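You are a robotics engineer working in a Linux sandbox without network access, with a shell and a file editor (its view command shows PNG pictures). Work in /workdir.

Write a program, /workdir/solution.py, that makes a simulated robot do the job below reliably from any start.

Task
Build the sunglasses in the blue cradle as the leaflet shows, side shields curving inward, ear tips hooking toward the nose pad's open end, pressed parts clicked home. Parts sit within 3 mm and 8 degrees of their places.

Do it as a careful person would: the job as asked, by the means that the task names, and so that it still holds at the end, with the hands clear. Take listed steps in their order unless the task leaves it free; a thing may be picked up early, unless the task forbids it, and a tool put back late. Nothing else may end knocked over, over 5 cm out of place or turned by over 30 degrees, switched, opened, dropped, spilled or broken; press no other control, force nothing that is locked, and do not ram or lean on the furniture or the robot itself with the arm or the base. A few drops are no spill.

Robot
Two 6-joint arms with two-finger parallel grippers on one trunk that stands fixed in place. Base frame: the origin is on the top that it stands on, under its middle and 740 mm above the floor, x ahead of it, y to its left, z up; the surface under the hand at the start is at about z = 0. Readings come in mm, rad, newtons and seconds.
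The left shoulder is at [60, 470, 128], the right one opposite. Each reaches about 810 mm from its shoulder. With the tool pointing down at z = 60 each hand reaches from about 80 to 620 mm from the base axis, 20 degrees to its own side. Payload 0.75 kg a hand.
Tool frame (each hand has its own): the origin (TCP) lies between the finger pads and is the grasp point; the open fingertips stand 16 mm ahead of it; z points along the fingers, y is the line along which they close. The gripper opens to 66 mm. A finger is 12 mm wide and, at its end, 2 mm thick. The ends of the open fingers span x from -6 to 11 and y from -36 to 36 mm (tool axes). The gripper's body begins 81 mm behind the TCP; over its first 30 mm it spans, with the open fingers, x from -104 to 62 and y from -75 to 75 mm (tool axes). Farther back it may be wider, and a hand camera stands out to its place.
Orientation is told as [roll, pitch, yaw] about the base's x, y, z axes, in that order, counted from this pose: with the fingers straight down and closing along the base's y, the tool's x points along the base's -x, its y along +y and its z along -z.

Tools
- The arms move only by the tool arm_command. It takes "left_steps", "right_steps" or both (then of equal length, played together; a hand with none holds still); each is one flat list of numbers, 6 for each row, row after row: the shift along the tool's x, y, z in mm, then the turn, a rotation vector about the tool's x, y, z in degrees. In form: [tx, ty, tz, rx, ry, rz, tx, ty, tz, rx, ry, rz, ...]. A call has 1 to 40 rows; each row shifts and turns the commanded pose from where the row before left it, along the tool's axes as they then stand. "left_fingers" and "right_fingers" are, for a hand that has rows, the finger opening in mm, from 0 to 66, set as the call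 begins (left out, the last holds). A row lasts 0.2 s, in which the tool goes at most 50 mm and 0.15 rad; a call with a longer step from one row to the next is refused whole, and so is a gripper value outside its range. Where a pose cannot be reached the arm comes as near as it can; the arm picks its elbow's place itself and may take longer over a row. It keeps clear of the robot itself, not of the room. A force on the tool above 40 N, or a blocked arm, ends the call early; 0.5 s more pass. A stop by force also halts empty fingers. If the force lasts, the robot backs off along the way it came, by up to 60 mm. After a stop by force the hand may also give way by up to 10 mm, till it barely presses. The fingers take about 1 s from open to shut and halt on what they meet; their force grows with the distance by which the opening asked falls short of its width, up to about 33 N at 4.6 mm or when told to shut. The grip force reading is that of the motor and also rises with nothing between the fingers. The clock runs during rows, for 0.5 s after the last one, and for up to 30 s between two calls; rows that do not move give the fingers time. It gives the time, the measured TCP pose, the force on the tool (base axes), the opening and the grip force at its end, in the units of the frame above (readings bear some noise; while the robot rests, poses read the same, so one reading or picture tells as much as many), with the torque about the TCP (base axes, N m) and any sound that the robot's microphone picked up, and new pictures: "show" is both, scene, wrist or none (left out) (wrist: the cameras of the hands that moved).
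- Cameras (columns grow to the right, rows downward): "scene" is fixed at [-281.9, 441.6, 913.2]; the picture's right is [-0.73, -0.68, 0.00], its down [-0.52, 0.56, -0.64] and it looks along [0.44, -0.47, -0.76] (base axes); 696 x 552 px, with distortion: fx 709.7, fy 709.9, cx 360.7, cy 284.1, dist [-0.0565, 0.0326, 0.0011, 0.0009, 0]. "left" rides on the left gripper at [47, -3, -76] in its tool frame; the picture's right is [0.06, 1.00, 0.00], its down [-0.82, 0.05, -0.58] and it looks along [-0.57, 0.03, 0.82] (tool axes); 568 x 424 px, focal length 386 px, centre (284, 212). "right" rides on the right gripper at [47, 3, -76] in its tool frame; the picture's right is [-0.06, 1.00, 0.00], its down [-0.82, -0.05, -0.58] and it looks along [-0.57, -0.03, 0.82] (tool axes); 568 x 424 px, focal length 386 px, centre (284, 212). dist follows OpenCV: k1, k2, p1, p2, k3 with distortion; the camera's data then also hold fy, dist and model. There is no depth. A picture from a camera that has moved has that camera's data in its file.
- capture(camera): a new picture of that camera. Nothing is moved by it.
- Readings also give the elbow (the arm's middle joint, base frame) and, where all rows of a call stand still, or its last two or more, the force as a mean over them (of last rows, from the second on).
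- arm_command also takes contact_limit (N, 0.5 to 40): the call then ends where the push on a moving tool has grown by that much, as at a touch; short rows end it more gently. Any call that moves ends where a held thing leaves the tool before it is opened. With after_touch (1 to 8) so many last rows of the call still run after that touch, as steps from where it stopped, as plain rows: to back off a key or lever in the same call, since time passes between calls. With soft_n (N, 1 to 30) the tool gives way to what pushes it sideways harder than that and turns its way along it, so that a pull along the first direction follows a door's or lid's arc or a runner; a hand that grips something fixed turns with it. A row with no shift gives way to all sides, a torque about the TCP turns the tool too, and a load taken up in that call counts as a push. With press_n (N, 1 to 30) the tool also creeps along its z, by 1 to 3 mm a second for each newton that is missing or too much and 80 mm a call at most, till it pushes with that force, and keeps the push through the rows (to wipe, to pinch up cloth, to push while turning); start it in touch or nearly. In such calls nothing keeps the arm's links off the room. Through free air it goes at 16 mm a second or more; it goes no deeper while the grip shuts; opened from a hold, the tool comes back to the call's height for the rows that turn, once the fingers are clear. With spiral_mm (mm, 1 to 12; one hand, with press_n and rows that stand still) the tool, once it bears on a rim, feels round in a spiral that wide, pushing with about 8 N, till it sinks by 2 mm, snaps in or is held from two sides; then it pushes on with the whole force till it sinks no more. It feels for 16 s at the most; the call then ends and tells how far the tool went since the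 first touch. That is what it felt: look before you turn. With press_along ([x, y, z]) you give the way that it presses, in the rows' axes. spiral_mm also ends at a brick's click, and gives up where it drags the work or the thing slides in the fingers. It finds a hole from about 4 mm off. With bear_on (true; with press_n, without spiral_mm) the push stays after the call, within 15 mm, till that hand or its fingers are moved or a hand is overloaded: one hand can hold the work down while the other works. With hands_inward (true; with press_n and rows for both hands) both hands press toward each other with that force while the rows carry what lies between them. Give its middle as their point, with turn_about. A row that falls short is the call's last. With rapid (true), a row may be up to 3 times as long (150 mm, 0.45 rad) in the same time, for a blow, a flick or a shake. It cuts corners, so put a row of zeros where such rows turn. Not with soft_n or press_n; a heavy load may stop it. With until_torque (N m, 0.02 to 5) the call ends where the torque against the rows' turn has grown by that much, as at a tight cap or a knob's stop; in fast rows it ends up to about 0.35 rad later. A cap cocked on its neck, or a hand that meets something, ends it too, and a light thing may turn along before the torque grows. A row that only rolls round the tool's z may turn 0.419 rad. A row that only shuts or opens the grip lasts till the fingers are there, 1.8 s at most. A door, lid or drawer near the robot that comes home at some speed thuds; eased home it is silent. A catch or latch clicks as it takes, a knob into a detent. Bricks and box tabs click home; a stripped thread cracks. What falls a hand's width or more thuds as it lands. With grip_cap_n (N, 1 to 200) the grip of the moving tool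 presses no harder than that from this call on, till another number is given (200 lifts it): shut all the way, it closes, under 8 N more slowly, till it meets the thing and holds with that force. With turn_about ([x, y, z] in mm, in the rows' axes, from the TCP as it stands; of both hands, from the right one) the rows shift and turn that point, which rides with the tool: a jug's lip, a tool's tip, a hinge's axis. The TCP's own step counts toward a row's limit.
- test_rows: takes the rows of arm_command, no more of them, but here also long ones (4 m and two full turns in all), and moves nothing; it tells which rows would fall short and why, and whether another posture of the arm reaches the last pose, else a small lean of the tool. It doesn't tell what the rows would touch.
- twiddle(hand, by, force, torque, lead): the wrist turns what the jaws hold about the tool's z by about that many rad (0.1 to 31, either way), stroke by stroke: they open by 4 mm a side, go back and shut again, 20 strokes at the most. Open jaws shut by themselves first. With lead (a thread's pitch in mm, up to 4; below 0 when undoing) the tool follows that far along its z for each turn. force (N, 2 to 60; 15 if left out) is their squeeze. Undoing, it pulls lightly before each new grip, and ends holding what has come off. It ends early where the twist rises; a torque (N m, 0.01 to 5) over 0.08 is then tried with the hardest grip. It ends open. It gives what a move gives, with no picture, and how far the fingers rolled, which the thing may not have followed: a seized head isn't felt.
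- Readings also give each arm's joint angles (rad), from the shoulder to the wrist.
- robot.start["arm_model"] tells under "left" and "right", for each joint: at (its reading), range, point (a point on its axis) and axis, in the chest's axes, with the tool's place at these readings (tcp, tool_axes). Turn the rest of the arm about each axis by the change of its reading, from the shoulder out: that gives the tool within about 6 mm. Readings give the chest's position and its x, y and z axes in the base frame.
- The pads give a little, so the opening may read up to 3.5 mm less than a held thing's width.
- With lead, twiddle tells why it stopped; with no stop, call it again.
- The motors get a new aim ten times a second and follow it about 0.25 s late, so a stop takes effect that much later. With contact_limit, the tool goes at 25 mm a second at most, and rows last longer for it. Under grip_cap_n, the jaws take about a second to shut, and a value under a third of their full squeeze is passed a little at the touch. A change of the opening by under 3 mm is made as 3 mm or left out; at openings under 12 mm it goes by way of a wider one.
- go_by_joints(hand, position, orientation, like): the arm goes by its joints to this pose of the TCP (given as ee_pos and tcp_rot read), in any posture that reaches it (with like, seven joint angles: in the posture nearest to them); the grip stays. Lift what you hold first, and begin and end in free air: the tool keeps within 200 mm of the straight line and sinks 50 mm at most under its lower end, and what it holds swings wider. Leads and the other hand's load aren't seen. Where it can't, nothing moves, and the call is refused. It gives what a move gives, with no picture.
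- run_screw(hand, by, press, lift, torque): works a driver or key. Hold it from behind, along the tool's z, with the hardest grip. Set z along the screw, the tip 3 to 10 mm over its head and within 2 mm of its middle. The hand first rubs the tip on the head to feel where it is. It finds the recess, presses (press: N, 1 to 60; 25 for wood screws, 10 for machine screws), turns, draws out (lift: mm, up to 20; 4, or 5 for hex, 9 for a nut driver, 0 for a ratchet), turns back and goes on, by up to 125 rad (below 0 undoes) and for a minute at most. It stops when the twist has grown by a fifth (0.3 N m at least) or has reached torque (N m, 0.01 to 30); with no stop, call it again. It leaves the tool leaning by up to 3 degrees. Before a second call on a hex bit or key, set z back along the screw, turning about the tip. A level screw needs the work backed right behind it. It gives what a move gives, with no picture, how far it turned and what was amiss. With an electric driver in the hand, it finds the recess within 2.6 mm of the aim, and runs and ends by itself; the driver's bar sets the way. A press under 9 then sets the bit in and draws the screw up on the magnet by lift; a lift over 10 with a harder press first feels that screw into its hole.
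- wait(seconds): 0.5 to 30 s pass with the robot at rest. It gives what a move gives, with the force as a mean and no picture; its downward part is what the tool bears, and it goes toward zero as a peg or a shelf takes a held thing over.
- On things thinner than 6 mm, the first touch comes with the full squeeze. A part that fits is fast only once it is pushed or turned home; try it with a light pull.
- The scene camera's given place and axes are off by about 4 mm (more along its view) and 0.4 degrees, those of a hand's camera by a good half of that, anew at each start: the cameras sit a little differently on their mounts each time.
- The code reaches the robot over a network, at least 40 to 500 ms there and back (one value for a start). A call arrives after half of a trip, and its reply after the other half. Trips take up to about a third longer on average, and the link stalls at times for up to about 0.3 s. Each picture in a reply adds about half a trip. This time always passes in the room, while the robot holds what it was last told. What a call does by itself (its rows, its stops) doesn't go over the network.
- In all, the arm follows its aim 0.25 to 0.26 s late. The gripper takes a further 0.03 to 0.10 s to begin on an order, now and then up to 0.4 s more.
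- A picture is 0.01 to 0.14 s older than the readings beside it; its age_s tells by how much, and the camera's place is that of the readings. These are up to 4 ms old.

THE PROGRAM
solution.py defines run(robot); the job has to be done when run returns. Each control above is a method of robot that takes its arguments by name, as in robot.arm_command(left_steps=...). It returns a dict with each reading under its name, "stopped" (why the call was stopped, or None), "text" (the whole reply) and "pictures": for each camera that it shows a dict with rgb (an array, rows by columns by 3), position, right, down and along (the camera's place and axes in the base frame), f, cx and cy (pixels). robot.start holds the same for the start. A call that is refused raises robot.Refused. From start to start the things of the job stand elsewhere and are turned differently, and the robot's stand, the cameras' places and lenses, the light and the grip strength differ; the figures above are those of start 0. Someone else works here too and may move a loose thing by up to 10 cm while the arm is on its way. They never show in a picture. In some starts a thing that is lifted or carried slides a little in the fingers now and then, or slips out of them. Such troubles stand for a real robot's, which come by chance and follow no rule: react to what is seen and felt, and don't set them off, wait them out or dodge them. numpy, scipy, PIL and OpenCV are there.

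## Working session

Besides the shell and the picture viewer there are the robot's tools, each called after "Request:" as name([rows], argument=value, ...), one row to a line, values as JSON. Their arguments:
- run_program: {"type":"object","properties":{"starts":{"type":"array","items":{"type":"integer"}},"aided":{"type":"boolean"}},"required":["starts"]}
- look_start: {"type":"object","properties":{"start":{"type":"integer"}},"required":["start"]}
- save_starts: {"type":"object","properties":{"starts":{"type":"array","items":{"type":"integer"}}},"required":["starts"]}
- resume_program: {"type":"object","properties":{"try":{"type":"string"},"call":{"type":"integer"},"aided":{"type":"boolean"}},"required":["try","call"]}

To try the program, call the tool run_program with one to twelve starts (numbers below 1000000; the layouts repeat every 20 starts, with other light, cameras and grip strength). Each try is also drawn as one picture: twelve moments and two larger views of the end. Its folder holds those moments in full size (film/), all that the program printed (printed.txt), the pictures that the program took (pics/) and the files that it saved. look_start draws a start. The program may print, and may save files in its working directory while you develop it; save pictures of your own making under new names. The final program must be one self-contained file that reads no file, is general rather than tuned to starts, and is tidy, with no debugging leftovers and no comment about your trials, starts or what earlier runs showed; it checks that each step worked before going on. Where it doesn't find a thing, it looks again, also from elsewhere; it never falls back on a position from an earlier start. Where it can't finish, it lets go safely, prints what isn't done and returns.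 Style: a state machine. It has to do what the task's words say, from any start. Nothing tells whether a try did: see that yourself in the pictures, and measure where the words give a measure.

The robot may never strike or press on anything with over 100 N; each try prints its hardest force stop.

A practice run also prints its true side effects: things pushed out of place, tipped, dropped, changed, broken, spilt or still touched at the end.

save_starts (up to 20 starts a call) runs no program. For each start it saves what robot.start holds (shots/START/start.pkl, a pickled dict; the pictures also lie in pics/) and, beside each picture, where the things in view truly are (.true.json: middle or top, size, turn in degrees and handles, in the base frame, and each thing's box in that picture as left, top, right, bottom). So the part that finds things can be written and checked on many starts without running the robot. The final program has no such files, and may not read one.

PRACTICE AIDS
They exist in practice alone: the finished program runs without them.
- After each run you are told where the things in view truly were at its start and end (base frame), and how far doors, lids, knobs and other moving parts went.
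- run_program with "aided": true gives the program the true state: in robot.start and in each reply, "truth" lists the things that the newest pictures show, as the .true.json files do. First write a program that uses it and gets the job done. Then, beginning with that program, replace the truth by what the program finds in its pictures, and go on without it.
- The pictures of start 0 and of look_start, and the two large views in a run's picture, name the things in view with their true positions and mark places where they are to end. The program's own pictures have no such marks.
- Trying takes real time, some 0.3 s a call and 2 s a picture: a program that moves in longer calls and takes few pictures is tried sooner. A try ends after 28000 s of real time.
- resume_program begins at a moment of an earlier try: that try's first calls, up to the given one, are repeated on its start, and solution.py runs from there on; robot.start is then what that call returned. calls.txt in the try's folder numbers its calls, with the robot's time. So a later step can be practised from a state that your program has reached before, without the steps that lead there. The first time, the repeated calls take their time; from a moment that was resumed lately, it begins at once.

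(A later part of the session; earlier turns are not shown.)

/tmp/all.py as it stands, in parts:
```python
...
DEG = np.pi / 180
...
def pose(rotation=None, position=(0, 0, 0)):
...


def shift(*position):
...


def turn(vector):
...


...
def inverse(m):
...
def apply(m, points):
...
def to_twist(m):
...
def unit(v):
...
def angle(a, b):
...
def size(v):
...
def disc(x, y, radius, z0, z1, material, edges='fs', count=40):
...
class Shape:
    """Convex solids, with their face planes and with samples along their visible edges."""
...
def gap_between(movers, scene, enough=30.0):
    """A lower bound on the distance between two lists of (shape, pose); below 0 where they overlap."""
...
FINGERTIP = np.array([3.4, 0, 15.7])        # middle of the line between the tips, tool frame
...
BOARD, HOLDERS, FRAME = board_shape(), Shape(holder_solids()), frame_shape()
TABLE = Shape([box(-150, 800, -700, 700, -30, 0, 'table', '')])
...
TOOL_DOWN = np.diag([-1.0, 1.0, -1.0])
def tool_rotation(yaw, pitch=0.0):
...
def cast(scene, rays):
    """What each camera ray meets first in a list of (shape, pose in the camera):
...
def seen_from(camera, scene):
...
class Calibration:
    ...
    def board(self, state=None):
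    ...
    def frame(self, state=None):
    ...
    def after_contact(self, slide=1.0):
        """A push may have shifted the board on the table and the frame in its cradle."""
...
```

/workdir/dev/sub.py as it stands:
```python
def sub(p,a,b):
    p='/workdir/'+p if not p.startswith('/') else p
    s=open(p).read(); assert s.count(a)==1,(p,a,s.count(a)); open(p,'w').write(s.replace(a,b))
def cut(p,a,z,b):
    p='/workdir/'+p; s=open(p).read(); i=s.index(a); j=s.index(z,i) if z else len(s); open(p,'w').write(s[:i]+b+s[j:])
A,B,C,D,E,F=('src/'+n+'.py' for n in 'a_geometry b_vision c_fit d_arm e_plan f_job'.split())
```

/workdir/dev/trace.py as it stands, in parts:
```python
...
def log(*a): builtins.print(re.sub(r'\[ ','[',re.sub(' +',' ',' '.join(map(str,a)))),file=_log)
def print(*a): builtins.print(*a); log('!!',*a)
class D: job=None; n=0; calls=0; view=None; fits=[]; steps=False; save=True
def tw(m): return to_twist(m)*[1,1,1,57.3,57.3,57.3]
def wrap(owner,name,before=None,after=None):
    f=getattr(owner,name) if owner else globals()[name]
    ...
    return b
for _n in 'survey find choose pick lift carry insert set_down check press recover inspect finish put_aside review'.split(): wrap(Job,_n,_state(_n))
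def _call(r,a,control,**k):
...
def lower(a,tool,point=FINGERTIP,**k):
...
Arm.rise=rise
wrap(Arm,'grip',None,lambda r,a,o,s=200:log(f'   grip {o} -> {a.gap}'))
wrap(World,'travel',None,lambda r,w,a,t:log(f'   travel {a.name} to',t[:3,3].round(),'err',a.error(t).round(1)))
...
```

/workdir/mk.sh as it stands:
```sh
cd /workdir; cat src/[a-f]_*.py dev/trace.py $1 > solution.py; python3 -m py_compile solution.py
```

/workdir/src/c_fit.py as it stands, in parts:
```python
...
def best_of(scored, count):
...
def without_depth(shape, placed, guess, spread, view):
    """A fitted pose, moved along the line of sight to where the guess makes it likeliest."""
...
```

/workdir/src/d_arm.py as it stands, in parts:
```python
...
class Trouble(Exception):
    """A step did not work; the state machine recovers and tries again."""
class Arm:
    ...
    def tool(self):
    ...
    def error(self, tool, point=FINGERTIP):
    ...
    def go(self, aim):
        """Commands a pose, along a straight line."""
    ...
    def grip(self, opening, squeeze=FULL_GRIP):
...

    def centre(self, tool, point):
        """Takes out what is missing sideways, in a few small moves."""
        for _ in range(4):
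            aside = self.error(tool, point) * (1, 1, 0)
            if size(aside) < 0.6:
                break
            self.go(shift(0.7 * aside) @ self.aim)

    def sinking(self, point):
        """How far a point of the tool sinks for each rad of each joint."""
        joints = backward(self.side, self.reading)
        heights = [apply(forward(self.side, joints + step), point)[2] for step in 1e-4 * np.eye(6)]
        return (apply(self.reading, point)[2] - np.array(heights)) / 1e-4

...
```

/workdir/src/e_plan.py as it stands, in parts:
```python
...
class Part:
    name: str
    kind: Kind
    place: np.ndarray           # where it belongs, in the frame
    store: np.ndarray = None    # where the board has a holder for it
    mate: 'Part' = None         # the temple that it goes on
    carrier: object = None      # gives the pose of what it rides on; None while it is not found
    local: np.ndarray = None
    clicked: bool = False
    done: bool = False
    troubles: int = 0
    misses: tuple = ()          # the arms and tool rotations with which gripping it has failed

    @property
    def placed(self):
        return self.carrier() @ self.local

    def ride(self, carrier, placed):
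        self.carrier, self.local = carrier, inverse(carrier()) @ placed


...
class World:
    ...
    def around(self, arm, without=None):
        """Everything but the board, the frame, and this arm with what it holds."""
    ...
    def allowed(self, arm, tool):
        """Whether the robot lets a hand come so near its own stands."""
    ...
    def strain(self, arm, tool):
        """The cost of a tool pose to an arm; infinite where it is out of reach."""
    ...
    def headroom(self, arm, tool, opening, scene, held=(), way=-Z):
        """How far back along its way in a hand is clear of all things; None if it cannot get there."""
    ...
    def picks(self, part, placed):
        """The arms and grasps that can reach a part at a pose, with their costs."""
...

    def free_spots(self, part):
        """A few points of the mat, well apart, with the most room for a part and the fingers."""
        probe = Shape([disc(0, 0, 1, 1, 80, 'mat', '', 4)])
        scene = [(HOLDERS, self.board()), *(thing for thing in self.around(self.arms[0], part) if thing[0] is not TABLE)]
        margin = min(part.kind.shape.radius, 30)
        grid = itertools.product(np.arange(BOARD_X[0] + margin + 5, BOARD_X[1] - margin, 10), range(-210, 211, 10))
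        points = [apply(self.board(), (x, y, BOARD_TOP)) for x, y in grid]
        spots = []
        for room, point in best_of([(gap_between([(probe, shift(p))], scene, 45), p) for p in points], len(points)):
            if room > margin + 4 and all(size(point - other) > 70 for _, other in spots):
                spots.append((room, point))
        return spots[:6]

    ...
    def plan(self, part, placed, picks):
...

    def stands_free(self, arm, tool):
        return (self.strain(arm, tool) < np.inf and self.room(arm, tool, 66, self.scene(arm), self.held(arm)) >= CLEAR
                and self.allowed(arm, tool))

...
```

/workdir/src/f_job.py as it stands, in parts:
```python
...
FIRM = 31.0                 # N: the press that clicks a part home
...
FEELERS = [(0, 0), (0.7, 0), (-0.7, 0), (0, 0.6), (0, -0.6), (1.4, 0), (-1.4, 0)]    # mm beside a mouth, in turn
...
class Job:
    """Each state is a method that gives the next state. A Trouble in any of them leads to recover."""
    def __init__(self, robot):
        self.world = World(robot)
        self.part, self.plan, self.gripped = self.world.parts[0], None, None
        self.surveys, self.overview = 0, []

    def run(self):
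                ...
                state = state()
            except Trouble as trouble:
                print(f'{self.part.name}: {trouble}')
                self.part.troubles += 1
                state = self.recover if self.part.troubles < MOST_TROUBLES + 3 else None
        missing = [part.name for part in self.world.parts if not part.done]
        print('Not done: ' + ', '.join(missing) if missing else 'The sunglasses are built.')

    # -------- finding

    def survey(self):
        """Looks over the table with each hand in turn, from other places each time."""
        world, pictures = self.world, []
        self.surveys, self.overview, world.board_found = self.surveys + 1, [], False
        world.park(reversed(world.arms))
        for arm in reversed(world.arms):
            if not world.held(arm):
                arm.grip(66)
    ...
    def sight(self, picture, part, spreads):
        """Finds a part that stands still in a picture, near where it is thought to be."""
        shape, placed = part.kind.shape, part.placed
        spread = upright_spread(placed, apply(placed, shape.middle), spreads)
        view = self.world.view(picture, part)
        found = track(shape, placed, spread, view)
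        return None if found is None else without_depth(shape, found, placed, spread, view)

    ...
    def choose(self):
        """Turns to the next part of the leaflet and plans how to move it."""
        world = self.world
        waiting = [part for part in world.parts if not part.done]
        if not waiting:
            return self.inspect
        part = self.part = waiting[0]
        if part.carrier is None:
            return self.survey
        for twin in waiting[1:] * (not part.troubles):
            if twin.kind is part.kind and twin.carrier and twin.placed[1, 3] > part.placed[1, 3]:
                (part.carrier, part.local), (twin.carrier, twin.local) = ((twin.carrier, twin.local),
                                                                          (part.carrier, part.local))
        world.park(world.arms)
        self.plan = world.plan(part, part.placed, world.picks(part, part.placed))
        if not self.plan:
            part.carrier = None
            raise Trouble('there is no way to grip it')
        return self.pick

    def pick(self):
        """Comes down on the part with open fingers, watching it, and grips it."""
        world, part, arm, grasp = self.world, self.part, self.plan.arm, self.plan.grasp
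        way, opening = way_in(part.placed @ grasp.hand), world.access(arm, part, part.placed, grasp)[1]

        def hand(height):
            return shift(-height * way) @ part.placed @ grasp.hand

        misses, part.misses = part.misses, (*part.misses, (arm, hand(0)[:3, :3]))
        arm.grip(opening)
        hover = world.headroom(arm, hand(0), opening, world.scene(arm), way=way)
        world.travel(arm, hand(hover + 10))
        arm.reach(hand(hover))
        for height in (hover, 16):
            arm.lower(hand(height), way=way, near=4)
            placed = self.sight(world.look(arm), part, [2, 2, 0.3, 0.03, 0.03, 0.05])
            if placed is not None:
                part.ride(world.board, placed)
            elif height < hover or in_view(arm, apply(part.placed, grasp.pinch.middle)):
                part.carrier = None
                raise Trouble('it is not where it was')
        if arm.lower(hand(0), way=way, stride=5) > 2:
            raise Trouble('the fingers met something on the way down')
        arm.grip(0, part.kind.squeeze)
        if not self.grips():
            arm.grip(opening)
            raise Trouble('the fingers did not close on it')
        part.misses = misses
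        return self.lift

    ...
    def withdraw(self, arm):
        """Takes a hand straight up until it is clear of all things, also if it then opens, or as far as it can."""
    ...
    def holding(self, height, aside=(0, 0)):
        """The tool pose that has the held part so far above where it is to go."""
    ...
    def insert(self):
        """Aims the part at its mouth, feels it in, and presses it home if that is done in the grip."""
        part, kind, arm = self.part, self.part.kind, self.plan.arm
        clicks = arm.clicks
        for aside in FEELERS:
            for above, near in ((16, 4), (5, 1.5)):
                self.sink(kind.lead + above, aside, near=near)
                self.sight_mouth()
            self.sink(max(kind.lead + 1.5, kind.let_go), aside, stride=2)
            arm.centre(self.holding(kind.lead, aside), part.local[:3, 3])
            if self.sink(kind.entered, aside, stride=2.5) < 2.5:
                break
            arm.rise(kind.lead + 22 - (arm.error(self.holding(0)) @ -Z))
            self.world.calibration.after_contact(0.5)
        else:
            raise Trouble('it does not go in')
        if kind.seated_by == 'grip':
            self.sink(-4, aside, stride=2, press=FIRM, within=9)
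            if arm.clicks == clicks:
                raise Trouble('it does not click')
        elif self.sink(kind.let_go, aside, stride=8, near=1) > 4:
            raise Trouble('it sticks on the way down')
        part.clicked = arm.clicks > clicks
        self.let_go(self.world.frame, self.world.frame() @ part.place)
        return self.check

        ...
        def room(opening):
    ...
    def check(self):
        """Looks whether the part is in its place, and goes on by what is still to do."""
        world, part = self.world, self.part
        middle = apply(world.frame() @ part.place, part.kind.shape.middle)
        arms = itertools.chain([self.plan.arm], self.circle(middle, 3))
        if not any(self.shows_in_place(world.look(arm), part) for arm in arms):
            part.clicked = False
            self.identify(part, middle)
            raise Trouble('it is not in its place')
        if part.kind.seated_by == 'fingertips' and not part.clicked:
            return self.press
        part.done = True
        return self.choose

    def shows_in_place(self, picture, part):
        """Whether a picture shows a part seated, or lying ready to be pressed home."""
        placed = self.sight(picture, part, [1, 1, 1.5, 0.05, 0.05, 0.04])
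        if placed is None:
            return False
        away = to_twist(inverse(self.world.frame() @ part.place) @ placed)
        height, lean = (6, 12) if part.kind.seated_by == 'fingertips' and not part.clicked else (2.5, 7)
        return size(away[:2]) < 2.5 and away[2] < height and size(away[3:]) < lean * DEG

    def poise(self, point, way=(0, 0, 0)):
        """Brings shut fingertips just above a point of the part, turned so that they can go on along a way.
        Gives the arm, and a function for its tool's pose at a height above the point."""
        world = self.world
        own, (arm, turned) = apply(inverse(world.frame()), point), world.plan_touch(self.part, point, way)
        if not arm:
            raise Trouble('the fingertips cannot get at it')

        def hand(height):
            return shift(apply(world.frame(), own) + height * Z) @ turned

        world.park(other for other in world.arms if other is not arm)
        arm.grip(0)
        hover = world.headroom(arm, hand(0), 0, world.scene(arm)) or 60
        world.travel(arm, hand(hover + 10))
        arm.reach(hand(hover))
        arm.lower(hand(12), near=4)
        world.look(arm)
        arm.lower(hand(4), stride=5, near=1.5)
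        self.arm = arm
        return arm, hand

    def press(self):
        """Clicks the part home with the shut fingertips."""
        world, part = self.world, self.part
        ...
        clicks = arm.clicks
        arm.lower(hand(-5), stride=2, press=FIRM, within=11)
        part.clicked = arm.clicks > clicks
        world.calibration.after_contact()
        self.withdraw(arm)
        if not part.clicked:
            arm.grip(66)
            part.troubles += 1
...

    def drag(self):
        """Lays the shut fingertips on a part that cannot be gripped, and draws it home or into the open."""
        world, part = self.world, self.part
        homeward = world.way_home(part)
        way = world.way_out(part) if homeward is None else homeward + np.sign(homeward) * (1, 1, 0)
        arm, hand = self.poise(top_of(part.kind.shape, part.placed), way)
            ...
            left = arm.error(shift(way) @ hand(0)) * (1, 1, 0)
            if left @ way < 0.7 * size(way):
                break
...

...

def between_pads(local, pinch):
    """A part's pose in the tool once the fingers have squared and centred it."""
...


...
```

```bash
cd /workdir; PYTHONPATH=dev python3 - <<'EOF'
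from sub import *
import re
sub(E,'''    def free_spots(self, part):
        """A few points of the mat, well apart, with the most room for a part and the fingers."""
        probe = Shape([disc(0, 0, 1, 1, 80, 'mat', '', 4)])
        scene = [(HOLDERS, self.board()), *(thing for thing in self.around(self.arms[0], part) if thing[0] is not TABLE)]
        margin''','''    def openness(self, part, points):
        """For each point, how far off the nearest thing other than the part stands."""
        probe = Shape([disc(0, 0, 1, 1, 80, 'mat', '', 4)])
        scene = [(HOLDERS, self.board()), *self.around(self.arms[0], part)]
        scene = [(shape, placed) for shape, placed in scene if shape is not TABLE]
        return [(gap_between([(probe, shift(point))], scene, 45), point) for point in points]

    def free_spots(self, part):
        """A few points of the mat, well apart, with the most room for a part and the fingers."""
        margin''')
sub(E,"best_of([(gap_between([(probe, shift(p))], scene, 45), p) for p in points], len(points))","best_of(self.openness(part, points), len(points))")
sub(E,'''    def stands_free(self, arm, tool):''','''    def plan_touch(self, part, point, way):
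        """The arm, and its tool's pose about the fingertips, that best touch a part and go on along a way."""
        choices = []
        for arm, yaw, pitch in itertools.product(self.arms, range(0, 360, 15), (0, 25, 45)):
            turned = pose(tool_rotation(yaw * DEG, pitch * DEG)) @ shift(-FINGERTIP)
            move = to_twist(inverse(arm.tool()) @ shift(point) @ turned)
            cost = self.strain(arm, shift(point) @ turned) + pitch / 5 + size(move[:3]) / 100 + size(move[3:])
            choices += [(-cost, arm, turned)] * bool(cost < np.inf)
        for _, arm, turned in best_of(choices, len(choices)):
            scene = self.scene(arm, part)
            tools = [shift(point + share * way + up * Z) @ turned for share in (0, 0.5, 1) for up in (0, 15)]
            if (all(self.room(arm, tool, 0, scene, enough=2) > 1 for tool in tools)
                    and all(self.headroom(arm, tool, 0, scene) and self.allowed(arm, tool) for tool in tools[::4])):
                return arm, turned
        raise Trouble('the fingertips cannot get at it')

    def way_home(self, part):
        """The level way to a little past its place, for a round part that lies askew there; otherwise None."""
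        shape = part.kind.shape
        way = apply(self.frame() @ part.place, shape.middle) - apply(part.placed, shape.middle)
        return way * (1, 1, 0) * (1 + 1 / max(size(way), 1)) if shape.is_round and size(way) < 14 else None

    def way_out(self, part):
        """A short level way on which a part slides freely to where it has the most room."""
        shape, scene = part.kind.shape, self.scene(self.arms[0], part)
        middle = apply(part.placed, shape.middle) * (1, 1, 0)

        def merit(room, end):
            passed = [(shape, shift(share * (end - middle) + 2 * Z) @ part.placed) for share in (0.25, 0.5, 0.75, 1)]
            return gap_between(passed, scene, 1) > 0, room

        ends = self.openness(part, [middle + 28 * turn(k * np.pi / 6 * Z) @ X for k in range(12)])
        return max(ends, key=lambda entry: merit(*entry))[1] - middle

    def stands_free(self, arm, tool):''')
sub(F,'''    def poise(self, point, way=(0, 0, 0)):''','''    def poise(self, point, way=0 * X):''')
sub(F,'''        own, (arm, turned) = apply(inverse(world.frame()), point), world.plan_touch(self.part, point, way)
        if not arm:
            raise Trouble('the fingertips cannot get at it')
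''','''        arm, turned = world.plan_touch(self.part, point, way)
        self.arm, own = arm, apply(inverse(world.frame()), point)
''')
sub(F,"        self.arm = arm\n        return arm, hand","        return arm, hand")
sub(F,"homeward + np.sign(homeward) * (1, 1, 0)","homeward")
sub(F,"if left @ way < 0.7 * size(way):","if left @ way <= 0.7 * size(way):")
s=open(F).read().replace('self.plan.arm','self.arm'); open(F,'w').write(s)
sub(F,"self.part, self.plan, self.gripped = self.world.parts[0], None, None","self.part, self.arm, self.plan, self.gripped = self.world.parts[0], self.world.arms[0], None, None")
sub(F,"return self.arm if self.plan and self.part.carrier == self.arm.tool else None","return self.arm if self.part.carrier == self.arm.tool else None")
sub(F,'''        self.plan = world.plan(part, part.placed, world.picks(part, part.placed))
        if not self.plan:
            part.carrier = None
            raise Trouble('there is no way to grip it')
        return self.pick
''','''        if world.way_home(part) is not None:
            return self.drag
        self.plan = world.plan(part, part.placed, world.picks(part, part.placed))
        if self.plan:
            self.arm = self.plan.arm
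            return self.pick
        if part.troubles % 2:
            return self.drag
        part.carrier = None
        raise Trouble('there is no way to grip it')
''')
sub(F,'''def between_pads(local, pinch):''','''def top_of(shape, placed):
    """A point on top of a shape, near its centre of gravity."""
    above = pose(TOOL_DOWN, apply(placed, shape.weight) + 500 * Z)
    centre = min(apply(inverse(above) @ placed, shape.centres), key=lambda centre: size(centre[:2]))
    ray = centre / centre[2]
    return apply(above, ray * cast(seen_from(above, [(shape, placed)]), ray[None])[0])


def between_pads(local, pinch):''')
sub('dev/trace.py',"put_aside review'","put_aside review drag'")
sub('dev/trace.py',"wrap(Arm,'grip'","wrap(Arm,'centre',lambda a,t,p:setattr(D,'c0',(D.calls,a.error(t,p))),lambda r,a,t,p:log('   centre',D.c0[1],'->',a.error(t,p),'n',D.calls-D.c0[0]))\nwrap(World,'plan_touch',None,lambda r,w,p,pt,way:log('   touch',r[0].name,pt,way,'tilt %.0f'%(angle(r[1][:3,2],-Z)/DEG)))\nwrap(Arm,'grip'")
EOF
sed -n '/def drag/,/trouble, and the end/p' src/f_job.py
cat > dev/x_askew.py <<'EOF'

# ---- practice only: lenses alone; the first release of each is made beside the rim
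_init=Job.__init__
def _i(self,robot):
    _init(self,robot)
    D.rng=np.random.default_rng(int(abs(robot.start['left_ee_pos'][0]*10+robot.start['right_ee_pos'][1]*1000)))
    for k,p in enumerate(self.world.parts): p.done=k>1
    D.left=self.world.parts[:2]
Job.__init__=_i
Job.inspect=lambda self:self.finish
_lg=Job.let_go
def _l(self,carrier,placed):
    arm=self.arm
    if self.part in D.left:
        D.left.remove(self.part); v=turn(D.rng.uniform(0,7)*Z)@X*D.rng.uniform(3.5,7); v[1]=np.clip(v[1],-5,5)
        arm.go(shift(*v[:2],1)@arm.aim); log('   ASKEW',v)
    log('   RELEASE tip',apply(inverse(self.world.frame())@arm.tool(),FINGERTIP))
    _lg(self,carrier,placed)
Job.let_go=_l
EOF
sh mk.sh dev/x_askew.py
```

```text
    def drag(self):
        """Lays the shut fingertips on a part that cannot be gripped, and draws it home or into the open."""
        world, part = self.world, self.part
        homeward = world.way_home(part)
        way = world.way_out(part) if homeward is None else homeward
        arm, hand = self.poise(top_of(part.kind.shape, part.placed), way)
        arm.lower(hand(-4), stride=2)
        arm.go(shift(0, 0, -1.5) @ arm.aim)
        for _ in range(12):
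            left = arm.error(shift(way) @ hand(0)) * (1, 1, 0)
            if left @ way <= 0.7 * size(way):
                break
            arm.go(shift(min(size(left), 4) * unit(left)) @ arm.aim)
        world.calibration.after_contact()
        part.ride(world.board, shift(way) @ part.placed if homeward is None else world.frame() @ part.place)
        part.troubles += homeward is not None
        self.withdraw(arm)
        arm.grip(66)
        return self.review if homeward is None else self.check

    # -------- trouble, and the end
```

Request:
run_program(starts=[116,133,127,138,109,132], aided=true)

```text
start 116: the program ran to its end; ended at 303 s after 198 calls; force stops 0; side effects: none; picture: runs/044_start116/film.png
truly, at the start (base frame, mm): black side shield middle [299.0, -66.0, 9.0], turned -171.0 degrees; black side shield middle [158.0, -273.0, 20.0], turned -48.0 degrees; brown lens middle [120.0, 100.0, 23.0], turned -90.0 degrees; red temple arm middle [230.0, -163.0, 59.0], turned -90.0 degrees; yellow ear tip middle [222.0, 175.0, 39.0], turned -90.0 degrees; brown lens middle [120.0, -160.0, 23.0], turned -90.0 degrees; blue temple arm middle [230.0, 107.0, 59.0], turned -90.0 degrees; green ear tip middle [222.0, -235.0, 39.0], turned -90.0 degrees; orange nose pad middle [135.0, 47.0, 14.0], turned -52.0 degrees; sunglasses leaflet middle [507.0, -44.0, 133.0], turned -98.0 degrees; white frame front middle [195.0, -30.0, 24.0], turned -90.0 degrees; sunglasses board middle [175.0, -30.0, 17.0], turned -90.0 degrees
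truly, at the end (base frame, mm): black side shield middle [299.0, -66.0, 9.0], turned -171.0 degrees; black side shield middle [158.0, -273.0, 20.0], turned -48.0 degrees; brown lens middle [196.0, 5.0, 23.0], turned -93.0 degrees; red temple arm middle [230.0, -163.0, 59.0], turned -90.0 degrees; yellow ear tip middle [222.0, 175.0, 39.0], turned -90.0 degrees; brown lens middle [196.0, -63.0, 23.0], turned -85.0 degrees; blue temple arm middle [230.0, 107.0, 59.0], turned -90.0 degrees; green ear tip middle [222.0, -235.0, 39.0], turned -90.0 degrees; orange nose pad middle [135.0, 47.0, 14.0], turned -52.0 degrees; white frame front middle [196.0, -29.0, 24.0], turned -90.0 degrees; sunglasses board middle [175.0, -30.0, 17.0], turned -90.0 degrees
The sunglasses are built.

start 133: the program ran to its end; ended at 282 s after 193 calls; force stops 0; side effects: none; picture: runs/044_start133/film.png
truly, at the start (base frame, mm): black side shield middle [103.0, 187.0, 20.0], turned -10.0 degrees; black side shield middle [264.0, -10.0, 20.0], turned 119.0 degrees; brown lens middle [120.0, 100.0, 23.0], turned -90.0 degrees; red temple arm middle [230.0, -163.0, 59.0], turned -90.0 degrees; yellow ear tip middle [222.0, 175.0, 39.0], turned -90.0 degrees; brown lens middle [120.0, -160.0, 23.0], turned -90.0 degrees; blue temple arm middle [230.0, 107.0, 59.0], turned -90.0 degrees; green ear tip middle [222.0, -235.0, 39.0], turned -90.0 degrees; orange nose pad middle [266.0, 196.0, 14.0], turned -9.0 degrees; sunglasses leaflet middle [459.0, -141.0, 133.0], turned -84.0 degrees
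truly, at the end (base frame, mm): black side shield middle [103.0, 187.0, 20.0], turned -10.0 degrees; black side shield middle [264.0, -10.0, 20.0], turned 119.0 degrees; brown lens middle [195.0, 3.0, 23.0], turned -89.0 degrees; red temple arm middle [230.0, -163.0, 59.0], turned -90.0 degrees; yellow ear tip middle [222.0, 175.0, 39.0], turned -90.0 degrees; brown lens middle [195.0, -65.0, 23.0], turned -133.0 degrees; blue temple arm middle [230.0, 107.0, 59.0], turned -90.0 degrees; green ear tip middle [222.0, -235.0, 39.0], turned -90.0 degrees; orange nose pad middle [266.0, 196.0, 14.0], turned -9.0 degrees; sunglasses leaflet middle [459.0, -141.0, 133.0], turned -84.0 degrees; white frame front middle [195.0, -31.0, 24.0], turned -89.0 degrees; sunglasses board middle [175.0, -30.0, 17.0], turned -90.0 degrees
The sunglasses are built.

start 127: the program ran to its end; ended at 364 s after 278 calls; force stops 0; side effects: none; picture: runs/044_start127/film.png
truly, at the start (base frame, mm): black side shield middle [153.0, 273.0, 20.0], turned 100.0 degrees; black side shield middle [152.0, -155.0, 20.0], turned 54.0 degrees; brown lens middle [120.0, 200.0, 23.0], turned -90.0 degrees; red temple arm middle [230.0, -63.0, 59.0], turned -90.0 degrees; yellow ear tip middle [222.0, 275.0, 39.0], turned -90.0 degrees; brown lens middle [120.0, -60.0, 23.0], turned -90.0 degrees; blue temple arm middle [230.0, 207.0, 59.0], turned -90.0 degrees; green ear tip middle [222.0, -135.0, 39.0], turned -90.0 degrees; orange nose pad middle [69.0, 293.0, 12.0], turned 78.0 degrees; white frame front middle [195.0, 70.0, 24.0], turned -90.0 degrees; sunglasses board middle [175.0, 70.0, 17.0], turned -90.0 degrees; sunglasses leaflet middle [464.0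, -54.0, 133.0], turned -105.0 degrees
truly, at the end (base frame, mm): black side shield middle [153.0, 273.0, 20.0], turned 100.0 degrees; black side shield middle [152.0, -155.0, 20.0], turned 54.0 degrees; brown lens middle [195.0, 104.0, 23.0], turned -92.0 degrees; red temple arm middle [230.0, -63.0, 59.0], turned -90.0 degrees; yellow ear tip middle [222.0, 275.0, 39.0], turned -90.0 degrees; brown lens middle [195.0, 36.0, 23.0], turned -90.0 degrees; blue temple arm middle [230.0, 207.0, 59.0], turned -90.0 degrees; green ear tip middle [222.0, -135.0, 39.0], turned -90.0 degrees; orange nose pad middle [69.0, 293.0, 12.0], turned 78.0 degrees; white frame front middle [195.0, 70.0, 24.0], turned -90.0 degrees; sunglasses board middle [175.0, 70.0, 17.0], turned -90.0 degrees; sunglasses leaflet middle [464.0, -54.0, 133.0], turned -105.0 degrees
The sunglasses are built.

start 138: the program ran to its end; ended at 259 s after 194 calls; force stops 0; side effects: none; picture: runs/044_start138/film.png
truly, at the start (base frame, mm): black side shield middle [166.0, 247.0, 20.0], turned -153.0 degrees; black side shield middle [92.0, -239.0, 18.0], turned 162.0 degrees; brown lens middle [120.0, 150.0, 23.0], turned -90.0 degrees; red temple arm middle [230.0, -113.0, 59.0], turned -90.0 degrees; yellow ear tip middle [222.0, 225.0, 39.0], turned -90.0 degrees; brown lens middle [120.0, -110.0, 23.0], turned -90.0 degrees; blue temple arm middle [230.0, 157.0, 59.0], turned -90.0 degrees; green ear tip middle [222.0, -185.0, 39.0], turned -90.0 degrees; orange nose pad middle [277.0, 166.0, 14.0], turned -113.0 degrees; white frame front middle [195.0, 20.0, 24.0], turned -90.0 degrees; sunglasses leaflet middle [517.0, 24.0, 133.0], turned -106.0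 degrees
truly, at the end (base frame, mm): black side shield middle [166.0, 247.0, 20.0], turned -153.0 degrees; black side shield middle [92.0, -239.0, 18.0], turned 162.0 degrees; brown lens middle [195.0, 54.0, 23.0], turned -91.0 degrees; red temple arm middle [230.0, -113.0, 59.0], turned -90.0 degrees; yellow ear tip middle [222.0, 225.0, 39.0], turned -90.0 degrees; brown lens middle [195.0, -14.0, 23.0], turned -90.0 degrees; blue temple arm middle [230.0, 157.0, 59.0], turned -90.0 degrees; green ear tip middle [222.0, -185.0, 39.0], turned -90.0 degrees; orange nose pad middle [277.0, 166.0, 14.0], turned -114.0 degrees; white frame front middle [195.0, 20.0, 24.0], turned -90.0 degrees; sunglasses board middle [175.0, 20.0, 17.0], turned -90.0 degrees
The sunglasses are built.

start 109: the program ran to its end; ended at 733 s after 445 calls; force stops 0; side effects: none; picture: runs/044_start109/film.png
truly, at the start (base frame, mm): black side shield middle [299.0, -29.0, 9.0], turned 36.0 degrees; black side shield middle [287.0, -133.0, 17.0], turned -148.0 degrees; brown lens middle [120.0, 100.0, 23.0], turned -90.0 degrees; red temple arm middle [230.0, -163.0, 59.0], turned -90.0 degrees; yellow ear tip middle [222.0, 175.0, 39.0], turned -90.0 degrees; brown lens middle [120.0, -160.0, 23.0], turned -90.0 degrees; blue temple arm middle [230.0, 107.0, 59.0], turned -90.0 degrees; green ear tip middle [222.0, -235.0, 39.0], turned -90.0 degrees; orange nose pad middle [273.0, 80.0, 14.0], turned -143.0 degrees; sunglasses leaflet middle [443.0, -43.0, 133.0], turned -96.0 degrees; white frame front middle [195.0, -30.0, 24.0], turned -90.0 degrees; sunglasses board middle [175.0, -30.0, 17.0], turned -90.0 degrees
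truly, at the end (base frame, mm): black side shield middle [299.0, -29.0, 9.0], turned 36.0 degrees; black side shield middle [288.0, -132.0, 17.0], turned -149.0 degrees; brown lens middle [196.0, 5.0, 23.0], turned -91.0 degrees; red temple arm middle [230.0, -163.0, 59.0], turned -90.0 degrees; yellow ear tip middle [222.0, 176.0, 39.0], turned -90.0 degrees; brown lens middle [195.0, -66.0, 24.0], turned -93.0 degrees; blue temple arm middle [230.0, 107.0, 59.0], turned -90.0 degrees; green ear tip middle [222.0, -234.0, 39.0], turned -90.0 degrees; orange nose pad middle [273.0, 81.0, 14.0], turned -143.0 degrees; sunglasses leaflet middle [443.0, -43.0, 133.0], turned -96.0 degrees; white frame front middle [196.0, -29.0, 24.0], turned -90.0 degrees; sunglasses board middle [175.0, -29.0, 17.0], turned -90.0 degrees
right lens: it is not in its place
right lens: it is not in its place
right lens: it is not in its place
Not done: right lens

start 132: the program ran to its end; ended at 658 s after 397 calls; force stops 0; side effects: none; picture: runs/044_start132/film.png
truly, at the start (base frame, mm): black side shield middle [122.0, 146.0, 20.0], turned -78.0 degrees; black side shield middle [171.0, -266.0, 20.0], turned -6.0 degrees; brown lens middle [120.0, 100.0, 23.0], turned -90.0 degrees; red temple arm middle [230.0, -163.0, 59.0], turned -90.0 degrees; yellow ear tip middle [222.0, 175.0, 39.0], turned -90.0 degrees; brown lens middle [120.0, -160.0, 23.0], turned -90.0 degrees; blue temple arm middle [230.0, 107.0, 59.0], turned -90.0 degrees; green ear tip middle [222.0, -235.0, 39.0], turned -90.0 degrees; orange nose pad middle [178.0, 113.0, 14.0], turned -11.0 degrees; sunglasses leaflet middle [488.0, 21.0, 133.0], turned -97.0 degrees
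truly, at the end (base frame, mm): black side shield middle [122.0, 147.0, 20.0], turned -78.0 degrees; black side shield middle [171.0, -265.0, 20.0], turned -6.0 degrees; brown lens middle [196.0, 5.0, 23.0], turned -92.0 degrees; red temple arm middle [230.0, -163.0, 59.0], turned -90.0 degrees; yellow ear tip middle [222.0, 175.0, 39.0], turned -90.0 degrees; brown lens middle [195.0, -63.0, 23.0], turned -98.0 degrees; blue temple arm middle [230.0, 107.0, 59.0], turned -90.0 degrees; green ear tip middle [222.0, -235.0, 39.0], turned -90.0 degrees; orange nose pad middle [178.0, 113.0, 14.0], turned -11.0 degrees; white frame front middle [196.0, -29.0, 24.0], turned -90.0 degrees; sunglasses board middle [175.0, -30.0, 17.0], turned -90.0 degrees
right lens: it is not in its place
The sunglasses are built.
```

```bash
cd /workdir; for s in 133 109 132 127; do echo "--- $s"; awk '/ASKEW/{p=1} p' runs/044_start$s/log.txt | grep -E 'ASKEW|RELEASE|^== (check|press|drag)|snap|!!|recogn|touch|track' | awk '/^== /{st=$2; print $2; next} /track/{if(st=="check"){sub(/.*\] at /,"    at "); print}; next} {print}' | cut -c1-120 | tr '\n' ';' | sed 's/  */ /g; s/out [^;]*//g' | fold -w 220; echo; done
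```

```text
--- 133
 ASKEW [-4.67 3.86 0. ]; RELEASE tip [-1.19 36.05 23.8 ];check; at [-0.31 34.21 21.1 ] ;press; touch left [195.97 4.15 25.13] [0. 0. 0.] tilt 0; reply ['heard: snap'];check; at [-0. 33.9 19.5] ; at [-74.58 -130.79 20.05]
 ; at [-74.66 -130.81 20.08] ; at [-75.23 -131.16 20.4 ] ; at [-74.44 -129.42 53.92] ; at [0.68 -33.21 42.33] ; at [0.34 -34.47 29.46] ; ASKEW [4.33 4.65 0. ]; RELEASE tip [1.12 -31.45 25.5 ];check; at [0.13 -34.14 19.79
] ;press; touch right [196.8 -64.27 25.16] [0. 0. 0.] tilt 0; reply ['heard: snap'];check; at [-0.04 -33.88 18.68] ;!! The sunglasses are built.;
--- 109
 ASKEW [-6.92 0.35 0. ]; RELEASE tip [-1.15 35.62 23.74];check; at [-0.2 33.68 20.15] ;press; touch left [199.55 3.25 24.95] [0. 0. 0.] tilt 0; reply ['heard: snap'];check; at [0.02 33.85 19.15] ; at [-75.84 -129.73 20.4
 ] ; at [-75.86 -129.87 20.69] ; at [-76.36 -130.12 20.97] ; at [-75.43 -129.73 52.97] ; at [0.59 -33.73 41.53] ; at [0.24 -34.14 29.63] ; ASKEW [-0.79 -5. 0. ]; RELEASE tip [-1.06 -37.47 23.68];check; at [-0.95 -37.63 2
0.12] ; at [-0.59 -37.27 20.49] ; at [-0.24 -37.3 22.83] ;press; touch right [199.49 -65.11 24.92] [0. 0. 0.] tilt 0;check; at [-0.96 -37.51 20.12] ; at [-0.79 -37.45 19.86] ; at [-1.26 -37.09 20.6 ] ; at [-0.52 -37.33 2
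0.78] ; recognise brown [18] 2 lead 4.94 (array([199. , -67.27, 23.1 ]), 'tilt 11 yaw -62');!! right lens: it is not in its place;drag; touch right [199. -67.27 25.14] [1.03 3.94 -0. ] tilt 0;check; at [-1.01 -37.29 21.8
8] ; at [-0.99 -37.32 20.46] ; at [-1.18 -37.87 20.81] ; at [-1.04 -38.03 20.32] ;press; touch right [199.9 -63.66 24.94] [0. 0. 0.] tilt 0;check; at [-0.9 -37.66 20.33] ; at [-1.09 -37.38 20.74] ; at [-0.92 -37.66 19.81
] ; at [-0.35 -37.51 20.59] ; recognise brown [18] 2 lead 4.98 (array([198.84, -66.42, 22.94]), 'tilt 11 yaw -4');!! right lens: it is not in its place;drag; touch right [198.84 -66.42 24.98] [1.11 3.91 0. ] tilt 0;check
; at [-0.95 -37.33 21.66] ; at [-0.31 -37.53 20.43] ; at [-1.23 -37.45 20.6 ] ; at [-0.69 -36.42 21.25] ;press; touch right [200.05 -63.47 24.95] [0. 0. 0.] tilt 0;check; at [-0.89 -37.68 20.29] ; at [-0.7 -37.86 20.59] 
; at [-0.8 -37.73 19.88] ; at [-1.11 -37.8 20.85] ;press; touch right [200.05 -63.2 24.95] [0. 0. 0.] tilt 0;check; at [-0.94 -37.68 20.68] ; at [-0.4 -37.56 20.33] ; at [-0.95 -37.76 19.96] ;press; touch right [200.24 -
63.65 24.95] [0. 0. 0.] tilt 0;check; at [-0.91 -37.68 20.34] ; at [-0.56 -37.35 20.51] ; at [-0.94 -37.72 19.89] ; at [-0.69 -37.81 20.83] ; recognise brown [18] 2 lead 4.87 (array([199.59, -66.12, 22.85]), 'tilt 12 yaw
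 -94');!! right lens: it is not in its place;!! Not done: right lens;
--- 132
 ASKEW [-3.35 -4.08 0. ]; RELEASE tip [-0.19 32.69 24.08];check; at [0.05 33.68 20.32] ;press; touch left [189.9 5.16 24.85] [0. 0. 0.] tilt 0; reply ['heard: snap'];check; at [-0.01 33.88 19.56] ; at [-75.64 -130.33 20.
93] ; at [-75.72 -130.45 21.06] ; at [-74.17 -129.9 20.92] ; at [-74.42 -127.98 53.3 ] ; at [1.01 -33.93 40.52] ; at [0.73 -34.43 28.23] ; ASKEW [-0.65 5. 0. ]; RELEASE tip [-1.56 -33.21 25.39];check; at [-2.98 -30.94 20
.86] ; at [-2.59 -31.11 20.48] ; at [-2.98 -31.05 21.52] ; at [-2.74 -31.61 19.34] ;press; touch right [190.17 -62.03 24.85] [0. 0. 0.] tilt 0;check; at [-2.96 -31.04 20.52] ; at [-2.59 -31.17 21.07] ; at [-3.29 -30.96 2
1.04] ;press; touch right [190.1 -60.77 24.89] [0. 0. 0.] tilt 0;check; at [-2.65 -31.35 20.53] ; at [-2.36 -31.19 20.75] ; at [-2.73 -31.43 21.23] ; at [-1.45 -31.17 20.09] ; recognise brown [18] 2 lead 5.21 (array([187
.68, -58.48, 22.75]), 'tilt 11 yaw -107');!! right lens: it is not in its place;drag; touch right [187.68 -58.48 24.79] [3.06 -2.7 0. ] tilt 0;check; at [-1.41 -31.11 20.19] ; at [-2.13 -30.96 19.65] ; at [-1.5 -30.89 20
.68] ;press; touch right [190.21 -61.03 24.9 ] [0. 0. 0.] tilt 0;check; at [-1.32 -31.54 21.29] ; at [-1.8 -31.94 21.08] ; at [-0.39 -33. 20.49] ;press; touch right [189.77 -61.44 24.92] [0. 0. 0.] tilt 0;check; at [0.2 
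-33.71 20.56] ;press; touch right [190.5 -60.06 24.92] [0. 0. 0.] tilt 0; reply ['heard: snap'];check; at [0. -34.03 19.33] ;!! The sunglasses are built.;
--- 127
 ASKEW [2.05 4.42 0. ]; RELEASE tip [0.17 34.98 24.17];check; at [0.04 34.07 20.31] ;press; touch left [190.05 105.66 24.81] [0. 0. 0.] tilt 0; reply ['heard: snap'];check; at [-0.04 33.87 19.09] ; at [-74.87 -130.68 20.
49] ; at [-74.86 -130.63 20.51] ; at [-75.02 -130.79 20.47] ; at [-75.28 -131.86 54.12] ; at [-0.48 -33.18 40.38] ; at [-0.26 -33.82 28.37] ; ASKEW [2.78 -2.56 0. ]; RELEASE tip [1.58 -36.75 25.68];check; at [1.87 -36.53
 20.82] ; at [2.3 -36.07 20.88] ;press; touch left [190.81 37.81 24.89] [0. 0. 0.] tilt 0;check; at [1.86 -36.23 21.12] ; at [2.44 -35.9 19.79] ; at [1.67 -36.75 21.06] ;press; touch left [191.02 37.59 24.91] [0. 0. 0.] 
tilt 0;check; at [-0.06 -34.14 20.17] ;press; touch left [191.58 37.01 24.92] [0. 0. 0.] tilt 0; reply ['heard: snap'];check; at [-0.01 -34.1 18.92] ;!! The sunglasses are built.;
```

```bash
cd /workdir; awk '/== drag/{c++} c==1' runs/044_start109/log.txt | head -22 | cut -c1-240; grep -h -E 'RELEASE|centre' runs/044_start*/log.txt | cut -c1-100
```

```text
== drag [right lens] t=351 call=194 cpu=34 wall=19:20:28
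 touch right [199. -67.27 25.14] [1.03 3.94 -0. ] tilt 0
 grip 0 -> 0.0
 travel right to [202. -67. 81.] err [0.5 3.3 6.9]
 lower left 3.9 err [-0.18 0.2 ] rot [-0.19 0.28 0.09] n 2 F [1.3 1.5 4.9] gap 0.0
 pic 42 R True [(0, 0.84, 172)] board [199.39 -30.38] 0.1 frame [0.01 0.07 0.53]
 lower left 1.2 err [-0.35 -0.35] rot [-0.46 0.23 0.07] n 3 F [0.3 1.5 4.9] gap 0.0
 lower left 4.2 err [0.19 0.57] rot [-0.41 0.11 0.18] n 6 F [-0.6 -5.3 7.4] gap 0.0
 steps -0.0,0.1,-6.8/5 0.3,1.0,-4.6/6 0.3,0.9,-4.3/8 0.2,0.6,-4.2/14 0.2,0.6,-4.2/13 0.2,0.6,-4.2/7
 rise 30 n 5 worst [1.6 3.27] gap 0.0
 grip 66 -> 66.0
== check [right lens] t=384 call=218 cpu=35 wall=19:21:09
 pic 43 R True [(0, 0.85, 270)] board [199.51 -30.34] 0.2 frame [0.2 0.5 0.37]
 track brown moved [-0.7 -2.63 0.85] [-6.82 5.3 0. ] at [-1.01 -37.29 21.88] out 0.92/0.97 filled 1.00
 grip 66 -> 66.0
 travel right to [239. -109. 150.] err [1.4 2.2 10.2]
 pic 44 R True [(0, 0.92, 504)] board [199.22 -30.18] 0.2 frame [0.24 0.47 0.38]
 track brown moved [-0.82 -2.65 -0.56] [-7.79 0.1 0.05] at [-0.99 -37.32 20.46] out 1.00/1.00 filled 0.99
 travel right to [258. -3. 135.] err [0.7 2. 9.8]
 pic 45 R True [(0, 0.96, 559)] board [199.14 -30.13] 0.2 frame [0.22 0.43 0.38]
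 track brown moved [-1.01 -3.26 -0.2 ] [-7.37 0.35 -0.01] at [-1.18 -37.87 20.81] out 1.00/1.00 filled 1.00
 travel right to [166. -142. 135.] err [0.2 1. 6.8]
 centre [0.44 0.4 -1.22] -> [0.44 0.4 -1.22] n 0
 RELEASE tip [-1.15 35.62 23.74]
 centre [-0.22 -0.16 -2.43] -> [-0.22 -0.16 -2.43] n 0
 RELEASE tip [-1.06 -37.47 23.68]
 centre [0.84 -1.71 -1.17] -> [-0.14 1.16 -0.66] n 4
 RELEASE tip [-0.3 33.3 25.12]
 centre [0.64 -0.19 -2.11] -> [0.55 0.27 0.27] n 4
 RELEASE tip [1.85 -35.58 23.99]
 centre [0.65 -0.35 -1.33] -> [-0.02 -0.61 0.63] n 4
 RELEASE tip [0.17 34.98 24.17]
 centre [0.19 -0.78 -2.48] -> [0.49 -0.66 0.73] n 4
 RELEASE tip [1.58 -36.75 25.68]
 centre [-0.32 0.45 -2.04] -> [-0.32 0.45 -2.04] n 0
 RELEASE tip [-0.19 32.69 24.08]
 centre [0.45 -0.26 -2.04] -> [0.45 -0.26 -2.04] n 0
 RELEASE tip [-1.56 -33.21 25.39]
 centre [0.22 1.22 -1.66] -> [0.65 -0.77 0.43] n 4
 RELEASE tip [-1.19 36.05 23.8 ]
 centre [-0.11 0.27 -1.95] -> [-0.11 0.27 -1.95] n 0
 RELEASE tip [1.12 -31.45 25.5 ]
 centre [-0.33 -0.1 -2.19] -> [-0.33 -0.1 -2.19] n 0
 RELEASE tip [-0.54 37.16 23.79]
 centre [0.69 -0.29 -1.82] -> [0.68 0.17 0.29] n 4
 RELEASE tip [-1.65 -34.29 24.01]
```

```bash
cd /workdir; grep -h -E "^== |heard" runs/0{37,42}_start*/log.txt | awk '/^== /{st=$2" "$3" "$4; next} {print st, $0}' | sed -E "s/\[(left|right|red|blue|yellow|green) /[/; s/t=[0-9]+//" | sort | uniq -c
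PYTHONPATH=dev python3 - <<'EOF'
from sub import *
cut(D,"    def centre(self, tool, point):","    def sinking(self, point):","")
sub(F,"            arm.centre(self.holding(kind.lead, aside), part.local[:3, 3])\n","")
sub('dev/trace.py',"wrap(Arm,'centre',lambda a,t,p:setattr(D,'c0',(D.calls,a.error(t,p))),lambda r,a,t,p:log('   centre',D.c0[1],'->',a.error(t,p),'n',D.calls-D.c0[0]))\n","")
sub(E,"    clicked: bool = False\n","")
sub(F,"        self.surveys, self.overview = 0, []\n","        self.surveys, self.overview, self.earlier_clicks = 0, [], 0\n")
sub(F,"    # -------- finding\n",'''    def clicks(self):
        return sum(arm.clicks for arm in self.world.arms)

    def clicked(self):
        """Whether the part in work has been heard to click."""
        return self.clicks() > self.earlier_clicks

    # -------- finding
''')
sub(F,"        clicks = arm.clicks\n        for aside in FEELERS:","        self.earlier_clicks = self.clicks()\n        for aside in FEELERS:")
sub(F,"            if arm.clicks == clicks:\n","            if not self.clicked():\n")
sub(F,"        part.clicked = arm.clicks > clicks\n        self.let_go","        self.let_go")
sub(F,"            part.clicked = False\n","")
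sub(F,'''        if part.kind.seated_by == 'fingertips' and not part.clicked:
            return self.press
        part.done = True
        return self.choose
''','''        if self.to_be_pressed(part):
            return self.press
        part.done, self.earlier_clicks = True, self.clicks()
        return self.choose

    def to_be_pressed(self, part):
        return part.kind.seated_by == 'fingertips' and not part.done and not self.clicked()
''')
sub(F,'''        height, lean = (6, 12) if part.kind.seated_by == 'fingertips' and not part.clicked else (2.5, 7)
        return size(away[:2]) < 2.5 and away[2] < height''','''        height, lean = (6, 12) if self.to_be_pressed(part) else (2.5, 7)
        aside = 1.8 if part.kind.shape.is_round else 2.5
        return size(away[:2]) < aside and away[2] < height''')
sub(F,"        return None if found is None else without_depth(shape, found, placed, spread, view)","        return found if found is None or shape.is_round else without_depth(shape, found, placed, spread, view)")
sub(F,'''        clicks = arm.clicks
        arm.lower(hand(-5), stride=2, press=FIRM, within=11)
        part.clicked = arm.clicks > clicks
''','''        arm.lower(hand(-5), stride=2, press=FIRM, within=11)
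''')
sub(F,"        if not part.clicked:\n            arm.grip(66)","        if not self.clicked():\n            arm.grip(66)")
cut(F,"    def drag(self):","    # -------- trouble, and the end",'''    def drag(self, point, way):
        """Lays the shut fingertips on a point of the part and draws it along a level way."""
        arm, hand = self.poise(point, way)
        arm.lower(hand(-5), stride=2)
        arm.go(shift(0, 0, -1.5) @ arm.aim)
        for _ in range(12):
            left = arm.error(shift(way) @ hand(0)) * (1, 1, 0)
            if left @ way <= 0.7 * size(way):
                break
            arm.go(shift(min(size(left), 4) * unit(left)) @ arm.aim)
        self.world.calibration.after_contact()
        self.withdraw(arm)
        arm.grip(66)

    def coax(self):
        """Levels a lens that lies askew on its rim, by a touch near its high edge, and draws it in."""
        world, part = self.world, self.part
        way = world.way_home(part)
        outward = unit(-way + 1e-3 * X)
        self.drag(top_of(part.kind.shape, part.placed) + 16.5 * outward + 2 * Z, way - outward)
        part.ride(world.frame, world.frame() @ part.place)
        return self.check

    def free(self):
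        """Draws a part that cannot be gripped into the open."""
        part, way = self.part, self.world.way_out(self.part)
        self.drag(top_of(part.kind.shape, part.placed), way)
        part.ride(self.world.board, shift(way) @ part.placed)
        return self.review

''')
sub(F,"is not None:\n            return self.drag","is not None:\n            return self.coax")
sub(F,"% 2:\n            return self.drag","% 2:\n            return self.free")
sub(E,'''"""The level way to a little past its place, for''','''"""The level way to its place, for''')
sub(E,"way * (1, 1, 0) * (1 + 1 / max(size(way), 1)) if","way * (1, 1, 0) if")
sub('dev/trace.py',"review drag'","review coax free'")
sub('dev/x_askew.py',"arm.go(shift(*v[:2],1)@arm.aim)","log('   BEFORE tip',apply(inverse(self.world.frame())@arm.tool(),FINGERTIP)); arm.go(shift(0,0,8)@arm.aim); arm.lower(self.holding(6,v[:2]),self.part.local[:3,3],stride=2)")
EOF
sh mk.sh dev/x_askew.py
```

```text
     43 insert [ear  reply ['heard: snap']
     46 insert [temple]  reply ['heard: snap']
     46 press [lens]  reply ['heard: snap']
     23 press [nose pad]  reply ['heard: snap']
      2 survey [ear  reply ['heard: thud']
```

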